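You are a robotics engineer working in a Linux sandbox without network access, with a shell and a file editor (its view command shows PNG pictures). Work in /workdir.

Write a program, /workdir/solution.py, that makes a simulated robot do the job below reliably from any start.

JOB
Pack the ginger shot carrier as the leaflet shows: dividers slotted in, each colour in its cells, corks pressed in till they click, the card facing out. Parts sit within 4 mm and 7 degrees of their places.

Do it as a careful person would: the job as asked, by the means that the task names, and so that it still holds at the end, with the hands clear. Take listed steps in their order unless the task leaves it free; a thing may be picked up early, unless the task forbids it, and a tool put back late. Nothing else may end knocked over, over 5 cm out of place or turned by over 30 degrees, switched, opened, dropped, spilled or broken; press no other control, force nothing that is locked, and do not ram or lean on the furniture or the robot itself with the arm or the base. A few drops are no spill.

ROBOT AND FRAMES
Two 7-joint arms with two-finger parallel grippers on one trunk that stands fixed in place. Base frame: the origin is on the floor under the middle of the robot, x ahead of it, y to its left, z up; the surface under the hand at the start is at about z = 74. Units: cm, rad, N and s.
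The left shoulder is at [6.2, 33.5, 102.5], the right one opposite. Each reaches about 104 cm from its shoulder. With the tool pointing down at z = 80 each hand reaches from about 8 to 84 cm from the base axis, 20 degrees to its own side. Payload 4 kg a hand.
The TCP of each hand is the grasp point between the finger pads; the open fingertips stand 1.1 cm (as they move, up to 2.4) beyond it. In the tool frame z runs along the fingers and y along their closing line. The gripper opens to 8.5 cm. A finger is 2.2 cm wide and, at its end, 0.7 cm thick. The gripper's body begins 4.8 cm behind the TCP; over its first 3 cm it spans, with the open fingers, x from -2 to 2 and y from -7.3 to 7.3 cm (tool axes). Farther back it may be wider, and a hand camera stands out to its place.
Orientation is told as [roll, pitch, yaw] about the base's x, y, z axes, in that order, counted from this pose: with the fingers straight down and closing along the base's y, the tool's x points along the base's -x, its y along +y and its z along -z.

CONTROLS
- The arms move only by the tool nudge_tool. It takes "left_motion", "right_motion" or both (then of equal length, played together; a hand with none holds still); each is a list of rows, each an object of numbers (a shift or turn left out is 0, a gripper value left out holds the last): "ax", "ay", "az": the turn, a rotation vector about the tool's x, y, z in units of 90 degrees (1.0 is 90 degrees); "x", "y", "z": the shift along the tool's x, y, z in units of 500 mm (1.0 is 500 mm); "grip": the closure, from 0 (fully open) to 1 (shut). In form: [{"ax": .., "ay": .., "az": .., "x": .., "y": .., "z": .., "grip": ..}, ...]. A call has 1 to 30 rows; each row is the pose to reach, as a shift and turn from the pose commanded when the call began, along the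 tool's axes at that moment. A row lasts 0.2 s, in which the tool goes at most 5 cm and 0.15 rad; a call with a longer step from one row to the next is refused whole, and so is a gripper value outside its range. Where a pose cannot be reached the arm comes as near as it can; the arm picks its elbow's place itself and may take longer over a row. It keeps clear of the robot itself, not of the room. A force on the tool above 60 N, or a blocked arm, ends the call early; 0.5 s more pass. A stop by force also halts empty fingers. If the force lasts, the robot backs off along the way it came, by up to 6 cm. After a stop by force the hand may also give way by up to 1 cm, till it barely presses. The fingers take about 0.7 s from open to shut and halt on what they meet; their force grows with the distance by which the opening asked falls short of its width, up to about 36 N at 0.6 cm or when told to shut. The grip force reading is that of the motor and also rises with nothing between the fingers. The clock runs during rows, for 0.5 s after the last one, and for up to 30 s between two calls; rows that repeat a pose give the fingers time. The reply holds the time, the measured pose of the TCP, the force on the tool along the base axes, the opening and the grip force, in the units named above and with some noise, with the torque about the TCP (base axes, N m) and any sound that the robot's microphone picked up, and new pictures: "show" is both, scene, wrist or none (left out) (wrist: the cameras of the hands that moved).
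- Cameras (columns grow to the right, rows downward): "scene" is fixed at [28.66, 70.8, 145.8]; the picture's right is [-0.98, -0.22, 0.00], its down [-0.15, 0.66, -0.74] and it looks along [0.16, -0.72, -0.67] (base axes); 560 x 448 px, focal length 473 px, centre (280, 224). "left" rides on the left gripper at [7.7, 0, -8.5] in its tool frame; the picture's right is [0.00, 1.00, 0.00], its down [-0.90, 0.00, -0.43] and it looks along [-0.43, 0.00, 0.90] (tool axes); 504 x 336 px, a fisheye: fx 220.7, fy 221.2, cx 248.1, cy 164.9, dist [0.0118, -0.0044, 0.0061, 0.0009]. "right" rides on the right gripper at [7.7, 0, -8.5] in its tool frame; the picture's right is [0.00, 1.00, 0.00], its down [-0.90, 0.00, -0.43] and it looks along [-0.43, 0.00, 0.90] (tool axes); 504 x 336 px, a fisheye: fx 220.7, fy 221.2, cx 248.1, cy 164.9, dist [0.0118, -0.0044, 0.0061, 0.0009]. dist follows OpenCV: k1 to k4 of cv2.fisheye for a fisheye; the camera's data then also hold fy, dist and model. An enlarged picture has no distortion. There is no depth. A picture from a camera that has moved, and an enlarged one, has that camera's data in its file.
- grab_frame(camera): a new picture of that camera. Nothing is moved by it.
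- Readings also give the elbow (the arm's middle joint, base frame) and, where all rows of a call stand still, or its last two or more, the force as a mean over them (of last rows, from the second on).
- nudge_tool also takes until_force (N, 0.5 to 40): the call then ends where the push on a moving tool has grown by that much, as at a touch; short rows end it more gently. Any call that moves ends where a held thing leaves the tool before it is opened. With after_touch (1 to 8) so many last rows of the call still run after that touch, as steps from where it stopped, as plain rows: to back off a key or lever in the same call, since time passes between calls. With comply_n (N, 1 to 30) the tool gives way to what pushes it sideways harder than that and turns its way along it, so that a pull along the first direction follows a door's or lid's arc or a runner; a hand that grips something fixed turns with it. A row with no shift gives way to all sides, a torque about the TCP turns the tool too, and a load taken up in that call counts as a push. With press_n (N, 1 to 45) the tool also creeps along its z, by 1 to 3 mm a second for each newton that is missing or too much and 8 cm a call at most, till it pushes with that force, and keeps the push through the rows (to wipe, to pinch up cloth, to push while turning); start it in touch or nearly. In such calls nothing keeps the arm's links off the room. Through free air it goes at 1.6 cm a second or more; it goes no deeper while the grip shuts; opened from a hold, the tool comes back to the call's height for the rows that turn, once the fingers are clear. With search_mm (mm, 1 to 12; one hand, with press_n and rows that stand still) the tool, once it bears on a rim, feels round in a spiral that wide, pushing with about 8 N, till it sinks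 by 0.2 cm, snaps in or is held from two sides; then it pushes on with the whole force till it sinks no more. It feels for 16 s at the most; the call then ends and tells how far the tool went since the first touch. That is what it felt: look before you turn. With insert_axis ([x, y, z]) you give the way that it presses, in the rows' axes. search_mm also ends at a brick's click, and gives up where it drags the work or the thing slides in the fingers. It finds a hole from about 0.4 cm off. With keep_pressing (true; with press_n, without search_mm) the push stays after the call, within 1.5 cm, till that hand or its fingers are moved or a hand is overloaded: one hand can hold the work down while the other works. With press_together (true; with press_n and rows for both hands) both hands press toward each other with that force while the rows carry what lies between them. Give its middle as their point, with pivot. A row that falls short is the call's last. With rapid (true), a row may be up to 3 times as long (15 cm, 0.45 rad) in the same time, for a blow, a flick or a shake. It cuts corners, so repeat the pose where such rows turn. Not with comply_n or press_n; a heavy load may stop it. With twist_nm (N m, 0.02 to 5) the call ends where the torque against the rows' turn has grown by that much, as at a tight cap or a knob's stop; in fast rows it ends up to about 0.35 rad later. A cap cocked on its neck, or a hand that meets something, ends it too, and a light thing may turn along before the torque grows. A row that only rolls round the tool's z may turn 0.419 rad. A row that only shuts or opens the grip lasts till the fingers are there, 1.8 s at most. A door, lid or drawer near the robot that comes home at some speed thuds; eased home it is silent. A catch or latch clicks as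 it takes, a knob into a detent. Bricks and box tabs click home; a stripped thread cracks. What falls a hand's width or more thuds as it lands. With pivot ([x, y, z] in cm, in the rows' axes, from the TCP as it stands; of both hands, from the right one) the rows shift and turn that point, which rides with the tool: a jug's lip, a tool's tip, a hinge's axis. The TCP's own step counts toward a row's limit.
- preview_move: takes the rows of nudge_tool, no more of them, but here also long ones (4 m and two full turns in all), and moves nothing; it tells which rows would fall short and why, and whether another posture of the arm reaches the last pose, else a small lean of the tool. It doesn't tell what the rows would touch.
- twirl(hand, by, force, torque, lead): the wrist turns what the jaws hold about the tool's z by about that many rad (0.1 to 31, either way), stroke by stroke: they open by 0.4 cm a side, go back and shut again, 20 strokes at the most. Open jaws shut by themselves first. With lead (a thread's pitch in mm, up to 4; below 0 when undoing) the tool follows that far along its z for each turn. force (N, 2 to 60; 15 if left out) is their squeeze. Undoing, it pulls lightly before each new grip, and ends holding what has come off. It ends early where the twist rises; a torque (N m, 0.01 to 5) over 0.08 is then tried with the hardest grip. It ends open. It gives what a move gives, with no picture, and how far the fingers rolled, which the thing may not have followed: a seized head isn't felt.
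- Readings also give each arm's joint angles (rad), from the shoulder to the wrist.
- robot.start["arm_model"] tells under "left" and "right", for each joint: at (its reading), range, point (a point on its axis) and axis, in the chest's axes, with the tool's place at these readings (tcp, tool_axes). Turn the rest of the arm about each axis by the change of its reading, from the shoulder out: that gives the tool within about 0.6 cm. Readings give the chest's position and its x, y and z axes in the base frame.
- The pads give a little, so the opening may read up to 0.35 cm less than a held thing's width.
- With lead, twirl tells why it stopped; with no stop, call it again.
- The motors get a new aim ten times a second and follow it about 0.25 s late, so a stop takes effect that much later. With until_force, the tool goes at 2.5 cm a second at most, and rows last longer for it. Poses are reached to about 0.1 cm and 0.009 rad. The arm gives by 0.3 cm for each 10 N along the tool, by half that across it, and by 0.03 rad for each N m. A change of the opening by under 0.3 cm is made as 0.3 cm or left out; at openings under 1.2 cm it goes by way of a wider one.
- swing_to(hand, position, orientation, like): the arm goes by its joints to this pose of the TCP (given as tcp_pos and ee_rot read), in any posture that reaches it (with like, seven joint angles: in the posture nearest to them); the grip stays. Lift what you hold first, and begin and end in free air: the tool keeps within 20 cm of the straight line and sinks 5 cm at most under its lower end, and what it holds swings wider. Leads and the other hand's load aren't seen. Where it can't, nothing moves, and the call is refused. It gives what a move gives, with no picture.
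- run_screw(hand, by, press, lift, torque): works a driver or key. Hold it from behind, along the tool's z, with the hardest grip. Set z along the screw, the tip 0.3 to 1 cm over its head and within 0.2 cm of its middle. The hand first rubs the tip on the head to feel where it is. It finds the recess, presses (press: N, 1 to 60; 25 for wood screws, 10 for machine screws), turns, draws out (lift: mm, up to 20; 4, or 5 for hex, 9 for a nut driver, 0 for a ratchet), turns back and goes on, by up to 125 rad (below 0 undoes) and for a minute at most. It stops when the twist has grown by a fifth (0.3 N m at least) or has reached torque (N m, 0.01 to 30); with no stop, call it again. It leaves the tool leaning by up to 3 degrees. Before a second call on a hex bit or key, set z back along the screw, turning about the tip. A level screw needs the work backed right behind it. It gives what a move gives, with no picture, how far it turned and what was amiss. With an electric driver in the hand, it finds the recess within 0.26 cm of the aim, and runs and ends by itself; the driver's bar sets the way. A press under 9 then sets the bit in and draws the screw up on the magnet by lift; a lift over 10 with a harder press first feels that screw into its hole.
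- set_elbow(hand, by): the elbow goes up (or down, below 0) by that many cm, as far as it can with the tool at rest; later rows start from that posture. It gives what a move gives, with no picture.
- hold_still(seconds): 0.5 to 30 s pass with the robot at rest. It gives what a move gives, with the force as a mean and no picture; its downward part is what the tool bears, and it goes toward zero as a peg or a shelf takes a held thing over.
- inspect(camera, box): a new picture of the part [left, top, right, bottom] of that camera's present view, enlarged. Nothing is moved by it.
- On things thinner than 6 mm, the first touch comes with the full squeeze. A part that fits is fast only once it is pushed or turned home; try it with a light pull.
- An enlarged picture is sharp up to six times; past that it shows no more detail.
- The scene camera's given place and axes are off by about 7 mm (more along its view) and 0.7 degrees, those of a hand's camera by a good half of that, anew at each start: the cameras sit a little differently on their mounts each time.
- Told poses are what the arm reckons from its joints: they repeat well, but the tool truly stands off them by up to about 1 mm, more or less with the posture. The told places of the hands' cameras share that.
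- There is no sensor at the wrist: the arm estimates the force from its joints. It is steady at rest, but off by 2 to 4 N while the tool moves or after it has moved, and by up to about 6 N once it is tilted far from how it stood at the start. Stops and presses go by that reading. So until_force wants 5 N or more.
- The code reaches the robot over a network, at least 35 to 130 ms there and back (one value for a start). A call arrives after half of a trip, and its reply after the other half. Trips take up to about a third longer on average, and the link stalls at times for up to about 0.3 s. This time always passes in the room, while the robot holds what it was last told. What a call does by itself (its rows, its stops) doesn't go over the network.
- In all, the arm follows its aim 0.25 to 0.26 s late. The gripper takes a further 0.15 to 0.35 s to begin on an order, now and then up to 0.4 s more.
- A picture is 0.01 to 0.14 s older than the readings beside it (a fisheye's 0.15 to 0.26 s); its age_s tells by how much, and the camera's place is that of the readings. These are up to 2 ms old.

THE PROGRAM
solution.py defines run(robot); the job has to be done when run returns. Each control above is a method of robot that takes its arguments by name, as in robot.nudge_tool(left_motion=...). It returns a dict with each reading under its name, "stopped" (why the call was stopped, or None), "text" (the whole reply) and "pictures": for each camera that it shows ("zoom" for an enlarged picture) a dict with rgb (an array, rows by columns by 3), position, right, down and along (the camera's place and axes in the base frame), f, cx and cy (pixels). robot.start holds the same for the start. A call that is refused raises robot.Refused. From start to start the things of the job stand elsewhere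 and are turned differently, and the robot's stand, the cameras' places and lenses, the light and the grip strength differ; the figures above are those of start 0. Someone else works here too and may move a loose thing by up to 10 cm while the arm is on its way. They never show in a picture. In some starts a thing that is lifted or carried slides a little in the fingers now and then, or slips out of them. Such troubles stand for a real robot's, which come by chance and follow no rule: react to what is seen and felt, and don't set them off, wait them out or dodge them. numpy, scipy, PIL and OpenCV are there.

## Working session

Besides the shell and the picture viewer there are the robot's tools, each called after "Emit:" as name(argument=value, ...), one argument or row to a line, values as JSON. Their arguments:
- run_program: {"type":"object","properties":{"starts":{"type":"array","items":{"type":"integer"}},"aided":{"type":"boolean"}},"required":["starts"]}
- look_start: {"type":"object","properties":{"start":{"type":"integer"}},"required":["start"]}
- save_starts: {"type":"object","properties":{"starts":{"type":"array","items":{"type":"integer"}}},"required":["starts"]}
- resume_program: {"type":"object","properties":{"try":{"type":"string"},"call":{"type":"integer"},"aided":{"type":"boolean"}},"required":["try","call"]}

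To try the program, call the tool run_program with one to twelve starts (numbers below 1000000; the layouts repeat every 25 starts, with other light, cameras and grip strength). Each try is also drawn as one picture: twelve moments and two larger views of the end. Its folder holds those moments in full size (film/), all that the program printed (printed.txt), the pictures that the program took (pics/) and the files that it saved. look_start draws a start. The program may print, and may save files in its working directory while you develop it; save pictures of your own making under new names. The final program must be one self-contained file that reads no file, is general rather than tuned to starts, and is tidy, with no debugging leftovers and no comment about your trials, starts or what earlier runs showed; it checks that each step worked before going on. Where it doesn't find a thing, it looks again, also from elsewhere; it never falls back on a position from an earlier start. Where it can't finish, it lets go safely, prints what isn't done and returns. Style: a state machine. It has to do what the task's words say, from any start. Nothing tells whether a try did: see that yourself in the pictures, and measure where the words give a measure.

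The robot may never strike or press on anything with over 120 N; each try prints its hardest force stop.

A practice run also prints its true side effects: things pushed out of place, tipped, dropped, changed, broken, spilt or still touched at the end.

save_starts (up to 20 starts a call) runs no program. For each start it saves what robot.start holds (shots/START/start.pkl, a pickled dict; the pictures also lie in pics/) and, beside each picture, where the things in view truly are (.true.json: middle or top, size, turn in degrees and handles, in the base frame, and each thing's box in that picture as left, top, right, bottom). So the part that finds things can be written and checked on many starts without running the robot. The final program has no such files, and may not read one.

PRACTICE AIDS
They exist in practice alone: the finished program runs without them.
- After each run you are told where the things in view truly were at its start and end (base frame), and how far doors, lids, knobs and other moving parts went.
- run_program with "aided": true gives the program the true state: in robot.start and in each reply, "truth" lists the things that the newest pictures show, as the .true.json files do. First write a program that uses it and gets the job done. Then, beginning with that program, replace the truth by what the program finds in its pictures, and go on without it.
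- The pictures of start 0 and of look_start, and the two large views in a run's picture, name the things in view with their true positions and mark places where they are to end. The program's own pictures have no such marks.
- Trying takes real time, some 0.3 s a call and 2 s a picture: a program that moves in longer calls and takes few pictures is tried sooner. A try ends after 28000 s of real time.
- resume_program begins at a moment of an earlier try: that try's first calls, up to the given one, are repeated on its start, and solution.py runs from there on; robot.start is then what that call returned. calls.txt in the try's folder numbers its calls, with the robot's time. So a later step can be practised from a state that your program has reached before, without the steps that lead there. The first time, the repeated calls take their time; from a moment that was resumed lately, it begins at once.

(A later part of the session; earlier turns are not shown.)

```bash
cd /workdir/dev && wc -l src/*.py && cat src/a_geometry.py src/b_shapes.py
```

```text
  144 src/a_geometry.py
  144 src/b_shapes.py
  183 src/c_arm.py
  247 src/d_vision.py
  252 src/e_scene.py
  333 src/f_plan.py
  560 src/g_job.py
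 1863 total
"""Pack the ginger shot carrier: dividers, bottles, corks, card, in the leaflet's order.

The file has five layers: geometry, the parts' shapes, the arms, vision, planning.
The state machine `Packer` at the end drives them. Lengths are in cm, angles in rad.
"""
import enum
import itertools
import re
from dataclasses import dataclass, field, replace

import cv2
import numpy as np
from scipy import ndimage
from scipy.spatial.transform import Rotation

# ---------------------------------------------------------------------------- geometry

X, Y, Z = np.eye(3)
FINGERS_DOWN = np.diag([-1.0, 1.0, -1.0])


def unit(vectors):
    return vectors / (np.linalg.norm(vectors, axis=-1, keepdims=True) + 1e-12)


def wrap(angle):
    return (angle + np.pi) % (2 * np.pi) - np.pi


def turn(rotation_vector):
    return cv2.Rodrigues(np.asarray(rotation_vector, float))[0]


def turn_vector(matrix):
    return Rotation.from_matrix(matrix).as_rotvec()


class Frame:
    """A rigid placement: called on points in its own axes, it gives them in the outer ones."""

    def __init__(self, p=(0, 0, 0), R=np.eye(3)):
        self.p, self.R = np.array(p, float), R

    def __call__(self, points):
        return np.asarray(points, float) @ self.R.T + self.p

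    def __matmul__(self, other):
        return Frame(self(other.p), self.R @ other.R)

    def inverse(self):
        return Frame(-self.p @ self.R, self.R.T)

    def shifted(self, shift):
        return Frame(self.p + shift, self.R)

    @property
    def yaw(self):
        return np.arctan2(-self.R[0, 1], self.R[1, 1])

    @property
    def tilt(self):
        return np.arccos(np.clip(self.R[2, 2], -1, 1))


def placed(p, yaw=0.0, tilt=0.0):
    """The frame at p whose z leans by `tilt` toward the direction `yaw`."""
    return Frame(p, turn(yaw * Z) @ turn(tilt * Y))


def tool_frame(pose):
    """The frame of a hand's pose [x, y, z, roll, pitch, yaw]."""
    return Frame(pose[:3], turn(pose[5] * Z) @ turn(pose[4] * Y) @ turn(pose[3] * X) @ FINGERS_DOWN)


def tool_pose(frame, near_yaw=0.0):
    """The pose of a hand's frame, with the yaw wound to lie nearest to `near_yaw`."""
    roll, pitch, yaw = Rotation.from_matrix(frame.R @ FINGERS_DOWN).as_euler("xyz")
    return np.r_[frame.p, roll, pitch, near_yaw + wrap(yaw - near_yaw)]


def moved(pose, change):
    """A pose after a shift, or after a change of all its six numbers."""
    return pose + np.pad(change, (0, 6 - len(change)))


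def steps(start, goal, stride=4.8, swing=0.14):
    """Evenly spaced poses from start (left out) to goal."""
    change = goal - start
    count = max(np.linalg.norm(change[:3]) / stride, np.linalg.norm(change[3:]) / swing, 1)
    return np.linspace(start, goal, int(np.ceil(count)) + 1)[1:]


@dataclass
class Solid:
    """A box, or a cylinder about its z, with the given half sizes."""
    frame: Frame
    half: np.ndarray
    round: bool = False

    def within(self, outer):
        return Solid(outer @ self.frame, self.half, self.round)

    @property
    def corners(self):
        return self.frame(np.array(list(itertools.product((-1, 1), repeat=3))) * self.half)

    def distance(self, points):
        local = np.abs((points - self.frame.p) @ self.frame.R)
        if self.round:
            excess = np.c_[np.hypot(local[:, 0], local[:, 1]), local[:, 2]] - self.half[1:]
        else:
            excess = local - self.half
        return np.linalg.norm(np.maximum(excess, 0), axis=1) + np.minimum(excess.max(1), 0)

    def hides(self, points, eye, skin=0.03):
        """Which of the points lie behind this solid, seen from the eye."""
        start = (points - self.frame.p) @ self.frame.R
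        ray = (eye - points) @ self.frame.R + 1e-9
        half = self.half - skin
        low, high = (-half - start) / ray, (half - start) / ray
        enter, leave = np.minimum(low, high).max(1), np.maximum(low, high).min(1)
        if self.round:
            square = (ray[:, :2] ** 2).sum(1)
            middle = -(ray[:, :2] * start[:, :2]).sum(1) / square
            spare = middle ** 2 - ((start[:, :2] ** 2).sum(1) - half[0] ** 2) / square
            reach = np.sqrt(np.maximum(spare, 0))
            enter, leave = np.maximum(enter, middle - reach), np.minimum(leave, middle + reach)
        return (enter < leave) & (leave > 0) & (enter < 1)


def box(xs, ys, zs):
    spans = np.array([xs, ys, zs], float)
    return Solid(Frame(spans.mean(1)), np.abs(spans[:, 1] - spans[:, 0]) / 2)


def cylinder(radius, low, high):
    return Solid(Frame((0, 0, (low + high) / 2)), np.array([radius, radius, (high - low) / 2]), True)


def rod(start, end, radius):
    along = unit(end - start)
    frame = placed((start + end) / 2, np.arctan2(along[1], along[0]), np.arccos(along[2]))
    return Solid(frame, np.array([radius, radius, np.linalg.norm(end - start) / 2 + radius]), True)


# ---------------------------------------------------------------------------- shapes
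# Every shape has its origin in the middle of its foot, with z up. A plate's length runs
# along its y. The crate's axes are those of the whole kit: its card holder faces -x.

SIGNS = (-1, 1)
CRATE_X, CRATE_Y, CRATE_TOP, CRATE_FLOOR = 5.75, 8.3, 5.6, 0.6
INNER_X, INNER_Y, SLOT_DEPTH, SLOT_HALF = 4.85, 7.4, 0.4, 0.33
CELL, SHORT_HEIGHT = 5.1, 6.2
HOLDER_X, HOLDER_FRONT, HOLDER_Y, HOLDER_LEDGE, HOLDER_TOP = -5.91, -6.35, 3.85, 2.0, 4.67
BOARD = box((-19, 19), (-41, 41), (-1, 0))
TABLE = box((-22, 48), (-60, 60), (-6, -1))
RACK = box((12.7, 16.3), (-39.7, -10.8), (0, 1.6))
STANDS = [box((x - 0.9, x + 0.9), (y - half, y + half), (0, 1.3))
          for x, y, half in ((5, 19, 3.05), (5, 33, 3.05), (14, 26, 5.1), (14.5, 0, 2.5))]
BOTTLE_HEIGHT, BOTTLE_RADIUS, NECK_RADIUS = 9.2, 1.9, 1.25
PLUG_LENGTH, PLUG_RADIUS, CORK_HEIGHT, CAP_RADIUS = 1.2, 0.8, 2.6, 1.39


@dataclass(eq=False)
class Shape:
    name: str
    solids: list                                  # what it fills
    hulls: list                                   # point sets whose outlines show; the first is tinted
    edges: list = field(default_factory=list)     # lines that show where they aren't hidden
    tint: tuple = (0, 0, 0)                       # weights of log R, G, B that set it off from wood
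    vivid: float = 0.45                           # how far its outline is told by that tint alone


def rings(*profile, count=40):
    angles = np.linspace(0, 2 * np.pi, count, endpoint=False)
    return np.array([(r * np.cos(a), r * np.sin(a), z) for r, z in profile for a in angles])


def loop(points):
    return list(zip(points, np.roll(points, -1, axis=0)))


def plate_shape(name, thickness, side, tint, inner=()):
    """A plate whose outline is `side`, (y, z) from foot to top, and its mirror image."""
    outline = list(side) + [(-y, z) for y, z in reversed(side)]
    faces = [np.array([(s * thickness / 2, y, z) for y, z in outline]) for s in SIGNS]
    edges = loop(faces[0]) + loop(faces[1]) + list(zip(*faces))
    edges += [np.array([(s * thickness / 2, *a), (s * thickness / 2, *b)]) for a, b in inner for s in SIGNS]
    solids = []
    for low, high in zip(side, side[1:]):
        tiers = np.linspace(low, high, 2 + int(abs(high[0] - low[0])))
        for (y0, z0), (y1, z1) in zip(tiers, tiers[1:]):
            solids.append(box((-thickness / 2, thickness / 2), (-min(y0, y1), min(y0, y1)), (z0, z1)))
    return Shape(name, solids, [np.vstack(faces)], edges, tint, 0.9)


def crate_shape():
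    def corners(x, y, z):
        return np.array([(x, y, z), (-x, y, z), (-x, -y, z), (x, -y, z)])

    top, back_x, back_y = CRATE_TOP, INNER_X + SLOT_DEPTH, INNER_Y + SLOT_DEPTH
    rim, foot = corners(CRATE_X, CRATE_Y, top), corners(CRATE_X, CRATE_Y, 0)
    edges = loop(rim)
    solids = [box((-CRATE_X, CRATE_X), (-CRATE_Y, CRATE_Y), (0, CRATE_FLOOR)),
              box((HOLDER_FRONT, -CRATE_X), (-HOLDER_Y, HOLDER_Y), (HOLDER_LEDGE - 0.4, HOLDER_LEDGE))]
    cuts_y = [-INNER_Y] + [s * CELL / 2 + t * SLOT_HALF for s in SIGNS for t in SIGNS] + [INNER_Y]
    cuts_x = [-INNER_X, -SLOT_HALF, SLOT_HALF, INNER_X]
    for s in SIGNS:
        solids += [box((s * back_x, s * CRATE_X), (-CRATE_Y, CRATE_Y), (0, top)),
                   box((-CRATE_X, CRATE_X), (s * back_y, s * CRATE_Y), (0, top)),
                   box((HOLDER_FRONT, -CRATE_X), (s * (HOLDER_Y - 0.4), s * HOLDER_Y), (HOLDER_LEDGE, HOLDER_TOP))]
        for a, b in zip(cuts_y[::2], cuts_y[1::2]):
            solids.append(box((s * INNER_X, s * CRATE_X), (a, b), (0, top)))
            edges.append(((s * INNER_X, a, top), (s * INNER_X, b, top)))
        for a, b in zip(cuts_x[::2], cuts_x[1::2]):
            solids.append(box((a, b), (s * INNER_Y, s * CRATE_Y), (0, top)))
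            edges.append(((a, s * INNER_Y, top), (b, s * INNER_Y, top)))
        edges += [((s * back_x, a, top), (s * back_x, b, top)) for a, b in zip(cuts_y[1::2], cuts_y[2::2])]
        edges.append(((-SLOT_HALF, s * back_y, top), (SLOT_HALF, s * back_y, top)))
        for y in cuts_y[1:-1]:
            edges += [((s * INNER_X, y, top), end) for end in ((s * INNER_X, y, 1), (s * back_x, y, top))]
        for x in cuts_x[1:-1]:
            edges += [((x, s * INNER_Y, top), end) for end in ((x, s * INNER_Y, 1), (x, s * back_y, top))]
    return Shape("crate", solids, [np.vstack([rim, foot])], edges)


def bottle_shape(name, tint):
    solids = [cylinder(BOTTLE_RADIUS, 0, 5.9), cylinder(1.6, 5.9, 6.9), cylinder(NECK_RADIUS, 6.9, BOTTLE_HEIGHT)]
    hulls = [rings((1.72, 0), (BOTTLE_RADIUS, 0.2), (BOTTLE_RADIUS, 5.85), (NECK_RADIUS, 7.5)),
             rings((NECK_RADIUS, 7.5), (NECK_RADIUS, BOTTLE_HEIGHT))]
    return Shape(name, solids, hulls, loop(rings((0.94, BOTTLE_HEIGHT), count=24)), tint)


GREEN = (-1, 0.8, 0.2)
CRATE = crate_shape()
SHORT = plate_shape("short divider", 0.5, [(5.1, 0), (5.175, 0.1), (5.175, 6.03), (5.0, SHORT_HEIGHT)], GREEN,
                    [((s * 0.34, 3.1), (s * 0.34, 5.7)) for s in SIGNS])
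HANDLE = plate_shape("handle divider", 0.5, [(7.65, 0), (7.725, 0.1), (7.725, 6.6), (5.1, 12.05), (4.45, 12.45)],
                     GREEN, [((-2.6, z), (2.6, z)) for z in (9.2, 11.0)])
CARD = plate_shape("card", 0.2, [(3.3, 0), (3.3, 5.2)], (0, 0, 0), [((-3.3, 4.2), (3.3, 4.2))])
GINGER = bottle_shape("ginger bottle", (-0.5, 1.5, -1))
TURMERIC = bottle_shape("turmeric bottle", (0.3, 0.7, -1))
BEETROOT = bottle_shape("beetroot bottle", (0.7, -1.7, 0.7))
CORK = Shape("cork", [cylinder(CAP_RADIUS, PLUG_LENGTH, CORK_HEIGHT - 0.1), cylinder(PLUG_RADIUS, 0, PLUG_LENGTH)],
             [rings((CAP_RADIUS, PLUG_LENGTH), (CAP_RADIUS, 2.47), (1.255, CORK_HEIGHT)),
              rings((0.68, 0), (PLUG_RADIUS, 0.2), (PLUG_RADIUS, PLUG_LENGTH))],
             loop(rings((1.255, CORK_HEIGHT), count=24)), (-0.5, -0.7, 0.4))
LEAFLET_LEAN = np.array([np.sin(0.52), 0, np.cos(0.52)])
LEAFLET_SHEET = np.array([y * Y + up * LEAFLET_LEAN for y in np.linspace(-21, 21, 9) for up in np.linspace(0, 29.7, 9)])
LEAFLET = Shape("leaflet", [Solid(placed(14.85 * LEAFLET_LEAN + 0.2 * X, tilt=0.52), np.array([0.3, 21, 14.85])),
                            box((3, 19), (-21, 21), (0, 5)), box((8, 19), (-21, 21), (0, 14))],
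                [LEAFLET_SHEET], tint=(-0.5, 0, 1))
FITTINGS = Shape("stands", STANDS, [stand.corners for stand in STANDS])
BOTTLES = (GINGER, TURMERIC, BEETROOT)
DIVIDERS = (SHORT, HANDLE)
PLATES = (*DIVIDERS, CARD)


@dataclass(eq=False)
class Part:
    shape: Shape
    frame: Frame
    match: float = 0.0       # the share of its lines that the pictures bore out
    evidence: float = 0.0    # how many of their points were borne out, less a toll for each
    studied: bool = True     # False while it is only a guess from afar

    @property
    def solids(self):
        return [solid.within(self.frame) for solid in self.shape.solids]

    @property
    def middle(self):
        return self.frame(self.shape.hulls[0].mean(0))

    @property
    def lowest(self):
        return self.frame(np.vstack(self.shape.hulls))[:, 2].min()

    @property
    def radius(self):
        points = np.vstack(self.shape.hulls)
        return np.linalg.norm(points - self.shape.hulls[0].mean(0), axis=1).max()


def fingertip(opening):
    """How far the fingertips stand beyond the grasp point."""
    return np.sqrt(5.75 ** 2 - (opening / 2 - 0.55) ** 2) - 3.3
```

```bash
cd /workdir/dev && cat src/c_arm.py src/d_vision.py
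```

```text
# ---------------------------------------------------------------------------- arms

WIDEST = 8.5
PARK_POSE = np.array([40.0, 47.0, 108.0, 0.0, 0.0, np.pi / 2])   # of the left hand
PARK_POSTURE = [-0.35, 0.2, 0.0, 1.5, 0.0, 1.45, 1.9]
MIRROR = np.array([1, -1, 1, -1, 1, -1])


class Chain:
    """An arm's joints, to foresee where its links go and whether it reaches."""

    def __init__(self, model, chest):
        self.zero = np.array(model["at"])
        self.limits = np.array(model["range"])
        self.axes = np.array(model["axis"]) @ chest.R.T
        self.points = chest(model["point"])
        self.tool = chest @ Frame(model["tcp"], np.array(model["tool_axes"]).T)
        self.skew = np.array([np.cross(np.eye(3), axis) for axis in unit(self.axes)])
        self.skew_squared = self.skew @ self.skew

    def forward(self, joints):
        """The tool's frame, and each joint's axis and a point on it."""
        change = (joints - self.zero)[:, None, None]
        turns = np.eye(3) + np.sin(change) * self.skew + (1 - np.cos(change)) * self.skew_squared
        axes, points = np.empty((7, 3)), np.empty((7, 3))
        R, p = np.eye(3), np.zeros(3)
        for i in range(7):
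            axes[i], points[i] = R @ self.axes[i], R @ self.points[i] + p
            R = R @ turns[i]
            p = points[i] - R @ self.points[i]
        return Frame(R @ self.tool.p + p, R @ self.tool.R), axes, points

    def track(self, joints, goal, margin):
        """The joints after the least change that brings the tool to a nearby frame; None near their limits."""
        for _ in range(6):
            tool, axes, points = self.forward(joints)
            error = np.r_[(goal.p - tool.p) / 100, np.cross(tool.R.T, goal.R.T).sum(0) / 2]
            if np.abs(error).max() < 2e-3:
                inside = (joints > self.limits[:, 0] + margin) & (joints < self.limits[:, 1] - margin)
                return joints if inside.all() and joints[3] > 0.45 else None
            jacobian = np.r_[np.cross(axes, tool.p - points).T / 100, axes.T]
            joints = joints + jacobian.T @ np.linalg.solve(jacobian @ jacobian.T + 1e-5 * np.eye(6), error)
        return None


class Arm:
    """One arm with its gripper and camera. Its poses are in the base frame, less `offset`."""

    def __init__(self, robot, side, readings):
        self.robot, self.side, self.readings = robot, side, readings
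        chest = Frame(readings["chest position"], np.array(readings["chest axes"]).T)
        self.chain = Chain(readings["arm_model"][side], chest)
        self.mirror = np.ones(6) if side == "left" else MIRROR
        self.offset = np.zeros(3)          # how far this arm's readings stand off the other's
        self.mount_error = Frame()         # the camera's true place, in its told axes
        self.aim = self.measured()         # the pose last commanded
        self.clicked = False               # whether a click was heard since this was cleared
        picture = readings["pictures"][side]
        self.lens = picture["f"], np.array([picture["cx"], picture["cy"]])
        self.picture_size = np.array(picture["rgb"].shape[1::-1])
        self.mount = tool_frame(self.aim).inverse() @ camera_frame(picture)

    def read(self, name):
        return np.array(self.readings[f"{self.side}_{name}"], float)

    def measured(self, near_yaw=0.0):
        pose = np.r_[self.read("tcp_pos") - self.offset, self.read("ee_rot")]
        pose[5] = near_yaw + wrap(pose[5] - near_yaw)
        return pose

    @property
    def pose(self):
        return self.measured(self.aim[5])

    @property
    def frame(self):
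        return tool_frame(self.pose)

    @property
    def joints(self):
        return self.read("joint angles")

    @property
    def opening(self):
        return float(self.read("opening"))

    def call(self, control, **arguments):
        reply = getattr(self.robot, control)(**arguments)
        self.readings.update(reply)
        self.clicked |= bool(re.search("heard:.*(snap|click)", reply["text"]))
        return reply

    def rows(self, poses, opening=None):
        """Poses as rows: shifts and turns from the aim, along the tool's axes."""
        back = tool_frame(self.aim).inverse()
        rows = []
        for pose in poses:
            step = back @ tool_frame(pose)
            values = np.r_[step.p / 50, turn_vector(step.R) / (np.pi / 2)]
            rows.append(dict(zip(("x", "y", "z", "ax", "ay", "az"), values.tolist())))
            if opening is not None:
                rows[-1]["grip"] = float(np.clip(1 - opening / WIDEST, 0, 1))
        return {f"{self.side}_motion": rows}

    def move(self, *goals, stride=4.8, opening=None, settle=False, **guards):
        """Go through the goals in straight lines. Gives why the move ended early, or None."""
        poses, start = [], self.aim
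        for goal in goals:
            poses += [start] * bool(poses) + list(steps(start, goal, stride))
            start = goal
        poses += [start] * 2 * settle
        while poses:
            count = sum(1 for _ in itertools.takewhile(
                lambda pose: np.linalg.norm(pose[3:] - self.aim[3:]) < 3.0, poses[:30]))
            batch, poses = poses[:count], poses[count:]
            reply = self.call("nudge_tool", **self.rows(batch, opening), **guards)
            self.aim = self.measured((self.aim[5] + batch[-1][5]) / 2)
            if reply["stopped"] or "out of reach" in reply["text"]:
                return reply["stopped"] or "out of reach"
            # In free air the arm stands within half a motor step of its aim.
            slack = np.inf if guards else np.repeat([0.06, 0.005], 3)
            self.aim = np.clip(batch[-1], self.aim - slack, self.aim + slack)
        return None

    def home_in(self, goal, point, tolerance):
        """Bring a point that rides on the tool to where the goal puts it, finer than a motor step.

        The motors stop within half a step of their aim, each time a little differently. So an
        axis that is off backs away and comes again, while the others are left as they stand.
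        """
        wanted = tool_frame(goal)(point)
        stop = self.move(goal, settle=True)
        for _ in range(10):
            error = np.r_[wanted - self.frame(point), 0, 0, goal[5] - self.pose[5]]
            off = np.abs(error) > (tolerance, tolerance, 0.15, 1, 1, tolerance / 9)
            if stop or not off.any():
                break
            pose = self.pose + error * off
            stop = self.move(pose + off * (-0.2, -0.2, 0.2, 0, 0, 0.02), pose, settle=True)
        return stop

    def grip(self, opening):
        """Drive the fingers to an opening and wait till they are there."""
        return self.call("nudge_tool", **self.rows([self.aim], opening))

    def press(self, force):
        """Push along the fingers for a while."""
        self.call("nudge_tool", **self.rows([self.aim] * 8), press_n=force)
        self.aim = self.pose

    def reset_posture(self):
        """Swing to the parking pose with the elbow up and the wrist unwound."""
        pose = PARK_POSE * self.mirror
        try:
            self.call("swing_to", hand=self.side, position=pose[:3].tolist(),
                      orientation=pose[3:].tolist(), like=PARK_POSTURE)
        except self.robot.Refused:
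            return False
        self.aim = self.measured(pose[5])
        return True

    def sight_pose(self, target, distance, yaw, pitch=0.0, roll=0.0):
        """The pose from which the camera sees the target just ahead of the fingertips."""
        pose = np.array([0, 0, 0, roll, pitch, yaw])
        eye = np.asarray(target) - distance * tool_frame(pose).R @ unit(np.array([-0.22, 0, 1]))
        return moved(pose, eye - tool_frame(pose)(self.mount.p))

    def look(self, target, radius):
        """An enlarged picture of the ball of that radius round the target."""
        local = (self.frame @ self.mount @ self.mount_error).inverse()(target)
        focal, centre = self.lens
        middle = centre + focal * np.arccos(unit(local)[2]) * unit(local[:2])
        half = np.clip(focal * np.arctan(radius / np.linalg.norm(local)), 42, self.picture_size[1] / 2)
        middle = np.clip(middle, half, self.picture_size - half)
        corners = np.r_[middle - half, middle + half].round().astype(int).tolist()
        reply = self.robot.inspect(camera=self.side, box=corners)
        return View(reply["pictures"]["zoom"], self)


def camera_frame(picture):
    return Frame(picture["position"], np.array([picture["right"], picture["down"], picture["along"]]).T)


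# ---------------------------------------------------------------------------- vision

class View:
    """An enlarged picture from a hand's camera. It follows later changes of the calibration."""

    def __init__(self, picture, arm):
        self.arm, self.tool = arm, arm.frame
        # Moves go by the hand's reading, so the camera's place is reckoned from that reading too.
        axes = camera_frame(picture).R
        self.told = Frame(self.tool.p + axes @ arm.mount.R.T @ arm.mount.p, axes)
        self.focal, self.centre = picture["f"], np.array([picture["cx"], picture["cy"]]) - 0.5
        self.size = np.array(picture["rgb"].shape[1::-1])
        self.log_rgb = np.log(picture["rgb"].astype(np.float32) + 12)
        self.blurred = {}
        tip, half = fingertip(arm.opening), arm.opening / 2
        self.fingers = [box((-6, 2.2), (-7.5, 7.5), (-9, -4.6))]
        for s in SIGNS:
            self.fingers += [box((-1.25, 1.25), (s * (half - 0.08), s * (half + 1.6)), (tip - 3.9, tip + 0.15)),
                             box((-2.1, 2.1), (s * (half + 0.1), s * (half + 4.5)), (-5, tip - 3.2))]

    @property
    def eye(self):
        return self.told @ self.arm.mount_error

    def project(self, points):
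        local = self.eye.inverse()(points)
        return self.centre + self.focal * local[..., :2] / np.maximum(local[..., 2:], 0.1)

    def scale(self, point):
        """Pixels to the cm at a point."""
        return self.focal / max(self.eye.inverse()(point)[2], 0.1)

    def shows(self, points, solids=(), border=3):
        """Which points lie in the picture, and behind neither the fingers nor the solids."""
        pixels, eye, tool = self.project(points), self.eye.p, self.tool
        seen = ((pixels > border) & (pixels < self.size - border)).all(-1)
        for solid in [finger.within(tool) for finger in self.fingers] + list(solids):
            seen[seen] = ~solid.hides(points[seen], eye)
        return seen

    def tint_image(self, tint, known, blur):
        """How much of a tint each pixel has; NaN on the fingers and the known parts."""
        image = cv2.GaussianBlur(self.log_rgb @ unit(np.float32(tint)), (0, 0), min(blur, 10))
        hulls = [self.tool(finger.corners) for finger in self.fingers[1:]]
        for points in hulls + [part.frame(hull) for part in known for hull in part.shape.hulls]:
            ahead = points[self.eye.inverse()(points)[:, 2] > 0.5]
            if len(ahead) > 2:
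                cv2.fillConvexPoly(image, cv2.convexHull(self.project(ahead).astype(np.int32)), np.nan)
        return image

    def green_patches(self, known):
        """For each pixel the number of its patch of more green than red: 0 for none, -1 where the view is blocked."""
        image = self.tint_image((-1, 1, 0), known, 1.0)
        return ndimage.label(image > 0.025)[0] - np.isnan(image)

    def sample(self, pixels, blur=1.0):
        """Log R, G, B at an array of pixels (rows, columns, 2), after a blur of about that width."""
        level = max(0, round(np.log2(blur / 0.8)))
        if level not in self.blurred:
            self.blurred[level] = cv2.GaussianBlur(self.log_rgb, (0, 0), 0.8 * 2 ** level)
        return cv2.remap(self.blurred[level], pixels.astype(np.float32), None, cv2.INTER_LINEAR,
                         borderMode=cv2.BORDER_REPLICATE)


class Patch:
    """One patch of a view, taken as a silhouette."""

    def __init__(self, view, labels, number):
        self.view, self.inside, self.open = view, labels == number, labels >= 0
        rim = ndimage.binary_dilation(np.pad(self.inside, 1)) & ~np.pad(self.inside, 1)
        self.cut_off = 1 - np.pad(self.open, 1)[rim].mean()      # the share of its rim that isn't its own

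    def overlap(self, part):
        """How well a part covers it, from 0 to 1."""
        corners = cv2.convexHull(self.view.project(part.frame(part.shape.hulls[0])).astype(np.int32))
        covered = cv2.fillConvexPoly(np.zeros(self.inside.shape, np.uint8), corners, 1).view(bool) & self.open
        return np.count_nonzero(covered & self.inside) / np.count_nonzero(covered | self.inside)

    @staticmethod
    def meeting_point(patches):
        """The point nearest to the rays through the patches' middles."""
        matrix, vector = 1e-9 * np.eye(3), np.zeros(3)
        for patch in patches:
            view = patch.view
            ray = unit(view.eye.R @ np.r_[np.argwhere(patch.inside).mean(0)[::-1] - view.centre, view.focal])
            across = (np.eye(3) - np.outer(ray, ray)) / (0.03 + patch.cut_off)
            matrix, vector = matrix + across, vector + across @ view.eye.p
        return np.linalg.solve(matrix, vector)


def along_lines(starts, ends, spacing):
    """Points spread along lines, and the lines' directions there. The spacing may differ by axis."""
    counts = np.linalg.norm((ends - starts) / spacing, axis=1)
    reached = np.r_[0, np.cumsum(counts)]
    at = np.arange(0.5, reached[-1])
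    line = np.searchsorted(reached, at) - 1
    return starts[line] + (ends - starts)[line] * ((at - reached[line]) / counts[line])[:, None], unit(ends - starts)[line]


def outline(part, view, blockers):
    """A part's visible lines as points, pixels, normals and whether its tint lies inside them."""
    shape, spacing = part.shape, np.full(3, min(part.radius / 12, 16 / view.scale(part.middle)))
    if shape in PLATES:
        spacing[0] = shape.hulls[0].max(0)[0] / 3
    rims = [hull[cv2.convexHull(view.project(part.frame(hull)).astype(np.float32), returnPoints=False)[:, 0]]
            for hull in shape.hulls]
    lines = [along_lines(rim, np.roll(rim, -1, axis=0), spacing) for rim in rims]
    if len(shape.edges):
        points, directions = along_lines(*np.swapaxes(shape.edges, 0, 1), spacing)
        corners = view.project(part.frame(rims[0]))
        sides = unit(np.roll(corners, -1, axis=0) - corners)[:, ::-1] * (1, -1)
        apart = np.abs((view.project(part.frame(points)) @ sides.T - (corners * sides).sum(1)).max(1)) > 2
        lines.append((points[apart], directions[apart]))
    points, directions = map(np.vstack, zip(*lines))
    points, directions = part.frame(points), directions @ part.frame.R.T
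    tinted = (np.arange(len(points)) < len(lines[0][0])) & any(shape.tint)
    seen = view.shows(points, blockers + ([] if shape in BOTTLES else part.solids))
    points, directions = points[seen], directions[seen]
    pixels = view.project(points)
    tangents = unit(view.project(points + 0.01 * directions) - pixels)
    return points, pixels, np.c_[tangents[:, 1], -tangents[:, 0]], tinted[seen]


def find_edges(view, pixels, normals, tinted, shape, reaches, blur):
    """Along each normal, how far off its edge lies (pixels) and how strong it is.

    The outline is first slid as a whole, each point by up to its reach, onto the best fitting edges.
    Where a point has a tint, edges with that tint on their inner side count more.
    """
    reach, step = reaches.max(), blur * 0.75
    count = int(1.4 * reach / step) + 4
    offsets = step * np.arange(-count, count + 1)
    lines = pixels[:, None] + offsets[:, None] * normals[:, None]
    aside = 2 * blur * normals[:, None, ::-1] * (1, -1)
    profile = sum(view.sample(lines + k * aside, blur) for k in (-1, 0, 1)) / 3
    rise = profile[:, :-4] - profile[:, 4:]
    slope = np.linalg.norm(rise, axis=2)
    toward_tint = (1 - shape.vivid) * slope + shape.vivid * rise @ unit(np.array(shape.tint))
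    slope[tinted] = 1.8 * np.maximum(toward_tint, 0)[tinted]
    offsets, rows, reaches = offsets[2:-2], np.arange(len(pixels)), reaches[:, None]

    grid = np.linspace(-1, 1, 17)
    slides = reach * np.array([(a, b) for a in grid for b in grid if a * a + b * b <= 1])
    shifts = np.clip(normals @ slides.T, -reaches, reaches)
    table = ndimage.maximum_filter1d(slope / (slope + 0.15), 1 + 2 * int(reach / 12 / step + 0.5), axis=1)
    scores = table[rows[:, None], np.rint((shifts - offsets[0]) / step).astype(int)].mean(0)
    expected = shifts[:, [np.argmax(scores * (1 - 0.1 * (slides ** 2).sum(1) / reach ** 2))]]

    inner = slope[:, 1:-1]
    peaks = (inner >= slope[:, :-2]) & (inner > slope[:, 2:])
    nearness = np.exp(-((offsets[1:-1] - expected) / np.maximum(reaches / 2.5, 2 * blur)) ** 2)
    best = np.argmax(peaks * inner / (inner + 0.1) * nearness, axis=1) + 1
    before, peak, after = (slope[rows, best + k] for k in (-1, 0, 1))
    vertex = np.clip((after - before) / (2 * peak - before - after + 1e-9) / 2, -0.5, 0.5)
    return offsets[best] + step * vertex, peak * peaks[rows, best - 1]


def fit(part, views, spread, reach=0.5, others=(), about=None, calibrate=False, finest=0.1):
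    """The part moved onto the edges that the views show, and how well it then matches.

    `spread` is how far its guess may be off: three shifts and three turns, along and about the
    axes of the frame `about` (else the base's, through its middle). The search for edges narrows
    from `reach` to `finest`. With `calibrate` the mounting of the views' camera is fitted too.
    """
    part = replace(part)
    variance = np.r_[spread, np.repeat([0.5, 0.01] if calibrate else [1e-6, 1e-6], 3)] ** 2
    blockers = [[solid for other in others if in_the_way(other, part, view) for solid in other.solids]
                for view in views]
    total = np.zeros(12)
    for reach in [*np.geomspace(reach, finest, 2 + int(2 * np.log(reach / finest))), finest]:
        pivot = about or Frame(part.middle)
        slopes, gaps, weights, widths = [np.zeros((0, 12))], [[]], [[]], [[]]
        for view, solids in zip(views, blockers):
            points, pixels, normals, tinted = outline(part, view, solids)
            if len(points) < 3:
                continue
            eye, scale = view.eye, view.scale(part.middle)
            local = eye.inverse()(points)
            pull = np.c_[normals, -(normals * local[:, :2]).sum(1) / local[:, 2]] * view.focal / local[:, 2:]
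            push = pull @ eye.R.T
            slopes.append(np.c_[push @ pivot.R, np.cross(points - pivot.p, push) @ pivot.R,
                                -pull, -np.cross(local, pull)])
            doubt = 3 * np.sqrt(slopes[-1] ** 2 @ variance)
            reaches = np.maximum(np.clip(doubt, finest * scale, reach * scale), 2.5)
            gap, contrast = find_edges(view, pixels, normals, tinted, part.shape, reaches, max(0.8, scale / 50))
            gaps.append(gap)
            weights.append(contrast ** 2 / (contrast ** 2 + 0.06 ** 2))
            widths.append(reaches / 4)
        slopes, gaps, weights, widths = map(np.concatenate, (slopes, gaps, weights, widths))
        change = np.zeros(12)
        for softness in (4, 2, 1.5, 1.5):
            misses = (gaps - slopes @ change) / widths
            trust = weights / (1 + (misses / softness) ** 2) ** 2 / widths ** 2 / 4
            change = np.linalg.solve(slopes.T * trust @ slopes + np.diag(1 / variance),
                                     slopes.T * trust @ gaps - total / variance)
        total += change
        part.frame = pivot @ Frame(change[:3], turn(change[3:6])) @ pivot.inverse() @ part.frame
        borne_out = (weights / (1 + (misses / 1.5) ** 4)).sum()
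        part.match, part.evidence = borne_out / (len(weights) + 5), borne_out - 0.35 * len(weights)
        if calibrate:
            arm = views[0].arm
            arm.mount_error = arm.mount_error @ Frame(change[6:9], turn(change[9:]))
    return part


def in_the_way(other, part, view):
    """Whether another part may hide some of this one in a view."""
    if other.shape is FITTINGS:
        return part.shape in PLATES
    ray, to_other = view.eye.p - part.middle, other.middle - part.middle
    nearest = ray * np.clip(to_other @ ray / (ray @ ray), 0, 1)
    return np.linalg.norm(to_other - nearest) < other.radius + part.radius


def scan(views, spots, inner, outer, tint, known=(), blur=0.3):
    """For each spot and pair of offsets, how much more tint the views show at the inner one.

    Known parts and the fingers are left out. Gives the mean over the views and their number.
    """
    total, count = np.zeros((2, len(spots), len(outer)))
    for view in views:
        near = np.flatnonzero((np.abs(view.project(spots) / view.size - 0.5) < 0.55 + np.abs(outer).max() / 30).all(1))
        if not len(near):
            continue
        image = view.tint_image(tint, known, blur * view.scale(spots[near].mean(0)))
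        for some in np.array_split(near, 1 + len(near) // 20000):
            inside, outside = (cv2.remap(image, view.project(spots[some, None] + offsets).astype(np.float32), None,
                                         cv2.INTER_NEAREST, borderValue=np.nan) for offsets in (inner, outer))
            contrast = np.clip(inside - outside, -0.3, 0.5)
            total[some] += np.nan_to_num(contrast)
            count[some] += np.isfinite(contrast)
    return total / (count + 0.5), count


def ground_grid(xs, ys, step):
    return np.array([(x, y, 0) for x in np.arange(*xs, step) for y in np.arange(*ys, step)])


def peaks(spots, scores, least, apart):
    """The best spots, from the highest score down to `least`, at least `apart` from each other."""
    scores = scores.copy()
    while scores.max(initial=-np.inf) > least:
        best = np.argmax(scores)
        yield best
        scores[np.linalg.norm((spots - spots[best])[:, :2], axis=1) < apart] = -np.inf
```

```bash
cd /workdir/dev && cat src/e_scene.py
```

```text
# ---------------------------------------------------------------------------- scene

STOCK = {SHORT: 2, HANDLE: 1, CARD: 1, GINGER: 2, TURMERIC: 2, BEETROOT: 2, CORK: 6}
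SURE = {SHORT: 0.5, HANDLE: 0.45, CARD: 0.45, GINGER: 0.35, TURMERIC: 0.35, BEETROOT: 0.35, CORK: 0.55, CRATE: 0.45}
CORK_ON_RIMS = 1.06                                # a cork's tilt on the rims of its cap and plug
FLAT = [1, 1, 0.01, 1e-3, 1e-3, 0.1]               # spreads for `fit`: a part on a known level
LOOSE = [2, 2, 1, 0.25, 0.25, 0.4]                 # a part of which little is known
FREE = [1, 1, 0.3, 0.1, 0.1, 0.3]                  # a part that may lean


def crate_guesses(views, board_height):
    """Frames at which a reddish block of the crate's size stands on the pale board, the likeliest first."""
    spots = ground_grid((28, 72), (-30, 30), 1.0) + board_height * Z
    sides = np.array([(a, b, 0) for a in (-1, 0, 1) for b in (-1, 0, 1) if a or b])
    inner, outer = sides * (CRATE_X - 1.5, CRATE_Y - 1.5, 0) + 3 * Z, sides * (CRATE_X + 3, CRATE_Y + 3, 0) + 3 * Z
    guesses = []
    for yaw in np.linspace(-0.6, 0.6, 13):
        spin = turn(yaw * Z)
        scores = scan(views, spots, inner @ spin.T, outer @ spin.T, (1, -1, -0.3))[0].clip(max=0.25).mean(1)
        guesses += [(scores[i], placed(spots[i], yaw)) for i in itertools.islice(peaks(spots, scores, 0.03, 3), 2)]
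    return [frame for _, frame in sorted(guesses, key=lambda guess: -guess[0])[:8]]


def find_crate(views, board_height):
    """The empty crate, if its edges bear out one of the guesses."""
    fits = [fit(Part(CRATE, frame), views, [2, 2, 1, 1e-4, 1e-4, 0.2], 2.0, finest=0.4)
            for frame in crate_guesses(views, board_height)]
    return max((part for part in fits if part.match > 0.5), key=lambda part: part.match, default=None)


def colour_of(bottle, views):
    """The kind of bottle that its most colourful spots tell, or None if they are too dull."""
    points = bottle.frame(rings((0.6, 5.0), (0.6, 6.0), (0.6, 7.0), count=6))
    samples = np.vstack([view.sample(view.project(points)[None], 1.5)[0][view.shows(points)] for view in views])
    samples = samples[np.argsort(np.ptp(samples, axis=1))[len(samples) // 2:]]
    if len(samples) < 3 or np.median(np.ptp(samples, axis=1)) < 0.35:
        return None
    red, green, blue = np.exp(samples.T)
    hue = np.degrees(np.median(np.arctan2(np.sqrt(3) * (green - blue), 2 * red - green - blue)))
    return GINGER if hue > 39.5 else TURMERIC if hue > 18 else BEETROOT


class Scene:
    """What is known of the bench: the kit, the leaflet, and the loose and the packed parts."""

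    def __init__(self, crate):
        self.origin = crate.frame      # of the board, in whose middle the crate stands at first
        self.crate, self.leaflet = crate, None
        self.loose, self.packed = [], []

    def parts(self, without=None):
        """Everything that may hide something from a camera."""
        parts = [self.crate, self.leaflet, Part(FITTINGS, self.origin), *self.loose, *self.packed]
        return [part for part in parts if part not in (None, without)]

    def solids(self, without=None):
        """Everything that a hand must keep off, with the wall and what lies past the table's ends."""
        room = [TABLE, BOARD, RACK, box((48, 60), (-120, 120), (-1, 150))]
        room += [box((-22, 48), (s * 64, s * 120), (-1, 26)) for s in SIGNS]
        return ([solid.within(self.origin) for solid in room]
                + [solid for part in self.parts(without) for solid in part.solids])

    def ground(self, points):
        """The height of the table or the board under the points."""
        local = self.origin.inverse()(points)
        return self.origin.p[2] - (np.abs(local[..., :2]) > BOARD.half[:2]).any(-1)

    def missing(self, shape):
        return STOCK[shape] - sum(part.shape is shape for part in self.loose + self.packed)

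    def views_of(self, part, views, count=4):
        """The views that show most of a part, largest first."""
        points = part.frame(part.shape.hulls[0][::3])
        others = [other for other in self.parts(part) if other.shape in (LEAFLET, HANDLE)]
        shares = [view.shows(points, [s for other in others for s in other.solids]).mean() for view in views]
        rated = [(share * view.scale(part.middle), view) for share, view in zip(shares, views) if share > 0.5]
        return [view for _, view in sorted(rated, key=lambda pair: -pair[0])[:count]]

    def refit(self, part, views, spread=FLAT, reach=0.7, **options):
        return fit(part, views, spread, reach, self.parts(part), **options)

    def move_crate(self, frame):
        """Follow the crate, and all that is in it, to where it has been pushed."""
        change = placed(np.r_[frame.p[:2], self.origin.p[2]], frame.yaw) @ self.crate.frame.inverse()
        for part in [self.crate, *self.packed]:
            part.frame = change @ part.frame

    def follow_crate(self, views):
        """Find the crate anew, with what is packed in it, in case it has been moved."""
        kept, fits = self.crate.frame, []
        for frame in [kept, *crate_guesses(views, self.origin.p[2])]:
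            self.move_crate(frame)
            for reach in (2.0, 0.5):
                seen = self.refit(self.crate, views, [2, 2, 0.1, 1e-4, 1e-4, 0.2], reach, finest=reach / 5)
                self.move_crate(seen.frame)
            fits.append(seen)
        best = max(fits, key=lambda part: part.match)
        self.move_crate(best.frame if best.match > SURE[CRATE] else kept)

    def find_leaflet(self, views):
        """The leaflet: a white sheet that leans back from the table."""
        spots = self.origin(ground_grid((16, 42), (-30, 30), 1.0) - Z)
        across, up = np.linspace(-19, 19, 7)[:, None] * Y, np.array([2, 5, 9])[:, None] * LEAFLET_LEAN
        inner = np.vstack([across + 0.8 * LEAFLET_LEAN, up + 20 * Y, up - 20 * Y])
        outer = np.vstack([across - 1.2 * X, up + 22.3 * Y, up - 22.3 * Y])
        guesses = []
        for yaw in self.origin.yaw + np.linspace(-0.5, 0.5, 17):
            spin = turn(yaw * Z)
            scores = scan(views, spots, inner @ spin.T, outer @ spin.T, LEAFLET.tint)[0].clip(max=0.25).mean(1)
            guesses.append((scores.max(), Part(LEAFLET, placed(spots[scores.argmax()] + 0.4 * Z, yaw))))
        found = fit(max(guesses, key=lambda guess: guess[0])[1], views, [2, 2, 0.3, 1e-3, 0.05, 0.1], 1.5, finest=0.2)
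        self.leaflet = found if found.match > 0.5 else self.leaflet

    def drop_absent(self, views):
        """Forget the loose parts that are no longer where they were."""
        for part in list(self.loose):
            near = self.views_of(part, views)
            if len(near) > 1:
                found = self.refit(part, near)
                part.frame, part.match = found.frame, found.match
                if found.match < SURE[part.shape]:
                    self.loose.remove(part)

    def take_stock(self, views, barren=()):
        """Find the parts that are missing, except near the barren spots."""
        self.find_in_stands(views)
        if any(self.missing(shape) > 0 for shape in DIVIDERS):
            self.find_fallen(views, barren)
        searches = [(TURMERIC, (GINGER, TURMERIC)), (BEETROOT, (BEETROOT,)), (CORK, (CORK,))]
        for lying, (model, kinds) in itertools.product((False, True), searches):
            if any(self.missing(kind) > 0 for kind in kinds):
                self.find_round(views, model, kinds, lying, barren)

    def is_free(self, part):
        return all(np.linalg.norm(part.middle - other.middle) > 2.2 for other in self.loose + self.packed)

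    def find_in_stands(self, views):
        """Look in each stand for the dividers and the card."""
        for stand in STANDS:
            foot = self.origin @ Frame(stand.frame.p * (1, 1, 0))
            guesses = [Part(shape, foot) for shape in PLATES if self.missing(shape) > 0]
            fits = [self.refit(guess, near, reach=0.5) for guess in guesses
                    if self.is_free(guess) and (near := self.views_of(guess, views))]
            best = max(fits, key=lambda part: part.match, default=None)
            if best and best.match > SURE[best.shape]:
                self.loose.append(best)

    def table_spots(self, step, barren=()):
        """A grid over the table and the board, without the surroundings of the barren spots."""
        spots = self.origin(ground_grid((-22, 38), (-60, 60), step))
        for spot in barren:
            spots = spots[np.linalg.norm((spots - spot)[:, :2], axis=1) > 3]
        spots[:, 2] = self.ground(spots)
        return spots

    def find_fallen(self, views, barren):
        """Find missing dividers that lie or lean anywhere, by the green patches that the views show."""
        spots = np.vstack([self.table_spots(1.0) + height * Z for height in (0.5, 2, 4, 6)])
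        known = [part for part in self.parts() if part.shape not in (CRATE, FITTINGS)]     # it may lie on those
        images = [view.green_patches(known) for view in views]
        labels = np.array([ndimage.map_coordinates(image, view.project(spots).T[::-1], order=0, cval=-1)
                           for view, image in zip(views, images)]).reshape(len(views), len(spots))
        for blob in itertools.islice(peaks(spots, (labels > 0).sum(0) - 2.0 * (labels == 0).sum(0), 1.5, 10), 4):
            patches = [Patch(*seen) for seen in zip(views, images, labels[:, blob]) if seen[2] > 0]
            best = self.divider_from(sorted(patches, key=lambda patch: patch.cut_off)[:4])
            if best and self.is_free(best) and all(np.linalg.norm(best.middle - spot) > 3 for spot in barren):
                frame = best.frame.shifted(max(self.ground(best.middle) - best.lowest, 0) * Z)
                self.loose.append(replace(best, frame=frame, studied=False))

    def divider_from(self, patches):
        """The missing divider that has these patches for its silhouettes, if its edges bear it out."""
        def overlap(part):
            return np.mean([patch.overlap(part) for patch in patches])

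        views, middle = [patch.view for patch in patches], Patch.meeting_point(patches)
        turns = [placed(middle, yaw, tilt) for yaw in np.arange(24) * np.pi / 12 for tilt in np.arange(9) * np.pi / 16]
        guesses = [Part(shape, frame @ Frame(-0.45 * shape.hulls[0].max(0)[2] * Z))
                   for shape in DIVIDERS if self.missing(shape) > 0 for frame in turns]
        guesses = sorted(guesses, key=overlap)[-10:]
        fits = sorted((self.refit(guess, views, LOOSE, 2.0, finest=0.4) for guess in guesses), key=overlap)[-3:]
        # A short divider's top differs from its foot only by the notch.
        fits = [self.refit(guess, views, FREE, 0.4) for part in fits for guess in (part, upside_down(part))]
        fits = [part for part in fits if part.match > SURE[part.shape] and overlap(part) > 0.6]
        return max(fits, key=lambda part: part.evidence, default=None)

    def find_round(self, views, model, kinds, lying, barren):
        """Find missing bottles or corks: blobs of the model's tint that its outline fits."""
        heights, radii = ((1.9, 1.1), (1.0, 2.2)) if model is CORK else ((2.0,) if lying else (6.0,), (0.5, 3.2))
        spots = self.table_spots(0.5, barren)
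        scores = np.max([np.sort(scan(views, spots, *(rings((radius, height), count=8) for radius in radii),
                                      model.tint, self.parts())[0], axis=1)[:, 2] for height in heights], axis=0)
        for blob in itertools.islice(peaks(spots, scores, 0.05, 2.0), 10 if lying else 24):
            part = self.identify(model, spots[blob], views, lying)
            if part and part.shape in kinds and self.missing(part.shape) > 0:
                self.loose.append(part)
            if all(self.missing(kind) <= 0 for kind in kinds):
                return

    def rough_fits(self, guesses, views, reach):
        """The guesses after sliding and turning on their level, the likeliest first."""
        fits = [self.refit(guess, views[:3], [1, 1, 1e-3, 1e-3, 1e-3, 0.3], reach, finest=0.3) for guess in guesses]
        return sorted(fits, key=lambda part: -part.evidence)

    def identify(self, model, spot, views, lying):
        """The bottle or cork that stands, or else lies, at a spot, if the views bear one out."""
        upright = resting(model, spot)
        views = self.views_of(upright, views)
        if len(views) < 2 or not self.is_free(upright):
            return None
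        guesses = [upright]
        if model is CORK:
            guesses.append(resting(model, spot, tilt=np.pi))
            if RACK.within(self.origin).distance(spot[None])[0] < 0.1:
                guesses.append(resting(model, spot + (2 * RACK.half[2] - PLUG_LENGTH) * Z))
        if lying:
            guesses += [resting(model, spot, yaw, tilt) for yaw in np.linspace(0, 2 * np.pi, 12, endpoint=False)
                        for tilt in ((np.pi / 2, CORK_ON_RIMS) if model is CORK else (np.pi / 2,))]
        rough = self.rough_fits(guesses, views, 0.9 if model is CORK else 2.0)
        if lying and model is not CORK:
            # The label splits a bottle's blob, so search along its axis, either way round.
            lead = next(part for part in rough if part.frame.tilt > 1)
            foot, axis, yaw = np.r_[lead.middle[:2], spot[2]], lead.frame.R[:, 2], lead.frame.yaw
            guesses = [resting(model, foot + shift * axis, yaw + flip, np.pi / 2)
                       for shift in (-3, -1.5, 0, 1.5, 3) for flip in (0, np.pi)]
            rough = sorted(rough + self.rough_fits(guesses, views, 1.0), key=lambda part: -part.evidence)
        fits = [self.refit(part, views, FREE, 0.4) for part in rough[:4]]
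        fits = [part for part, guess in zip(fits, rough) if abs(part.lowest - guess.lowest) < 0.45]
        best = max(fits, key=lambda part: part.evidence, default=None)
        if not best or best.match < SURE[model] + (0 if lying else 0.15) or not self.is_free(best):
            return None
        if not lying and best.frame.tilt > 0.12:
            return None
        if min(best.frame.tilt, np.pi - best.frame.tilt) < 0.12:
            level = placed(best.frame.p, tilt=np.pi * round(best.frame.tilt / np.pi))
            best = self.refit(replace(best, frame=level), views, [1, 1, 0.3, 1e-3, 1e-3, 1e-3], 0.2)
        best.shape = CORK if model is CORK else colour_of(best, views)
        best.studied = not lying
        return best


def upside_down(plate):
    height = plate.shape.hulls[0].max(0)[2]
    return replace(plate, frame=plate.frame @ Frame(height * Z, turn(np.pi * X)))


def resting(shape, spot, yaw=0.0, tilt=0.0, turned=None):
    """A part with its middle over a spot and its lowest point on it."""
    part = Part(shape, placed((0, 0, 0), yaw, tilt) if turned is None else Frame(R=turned))
    part.frame = part.frame.shifted(spot - np.r_[part.middle[:2], part.lowest])
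    return part
```

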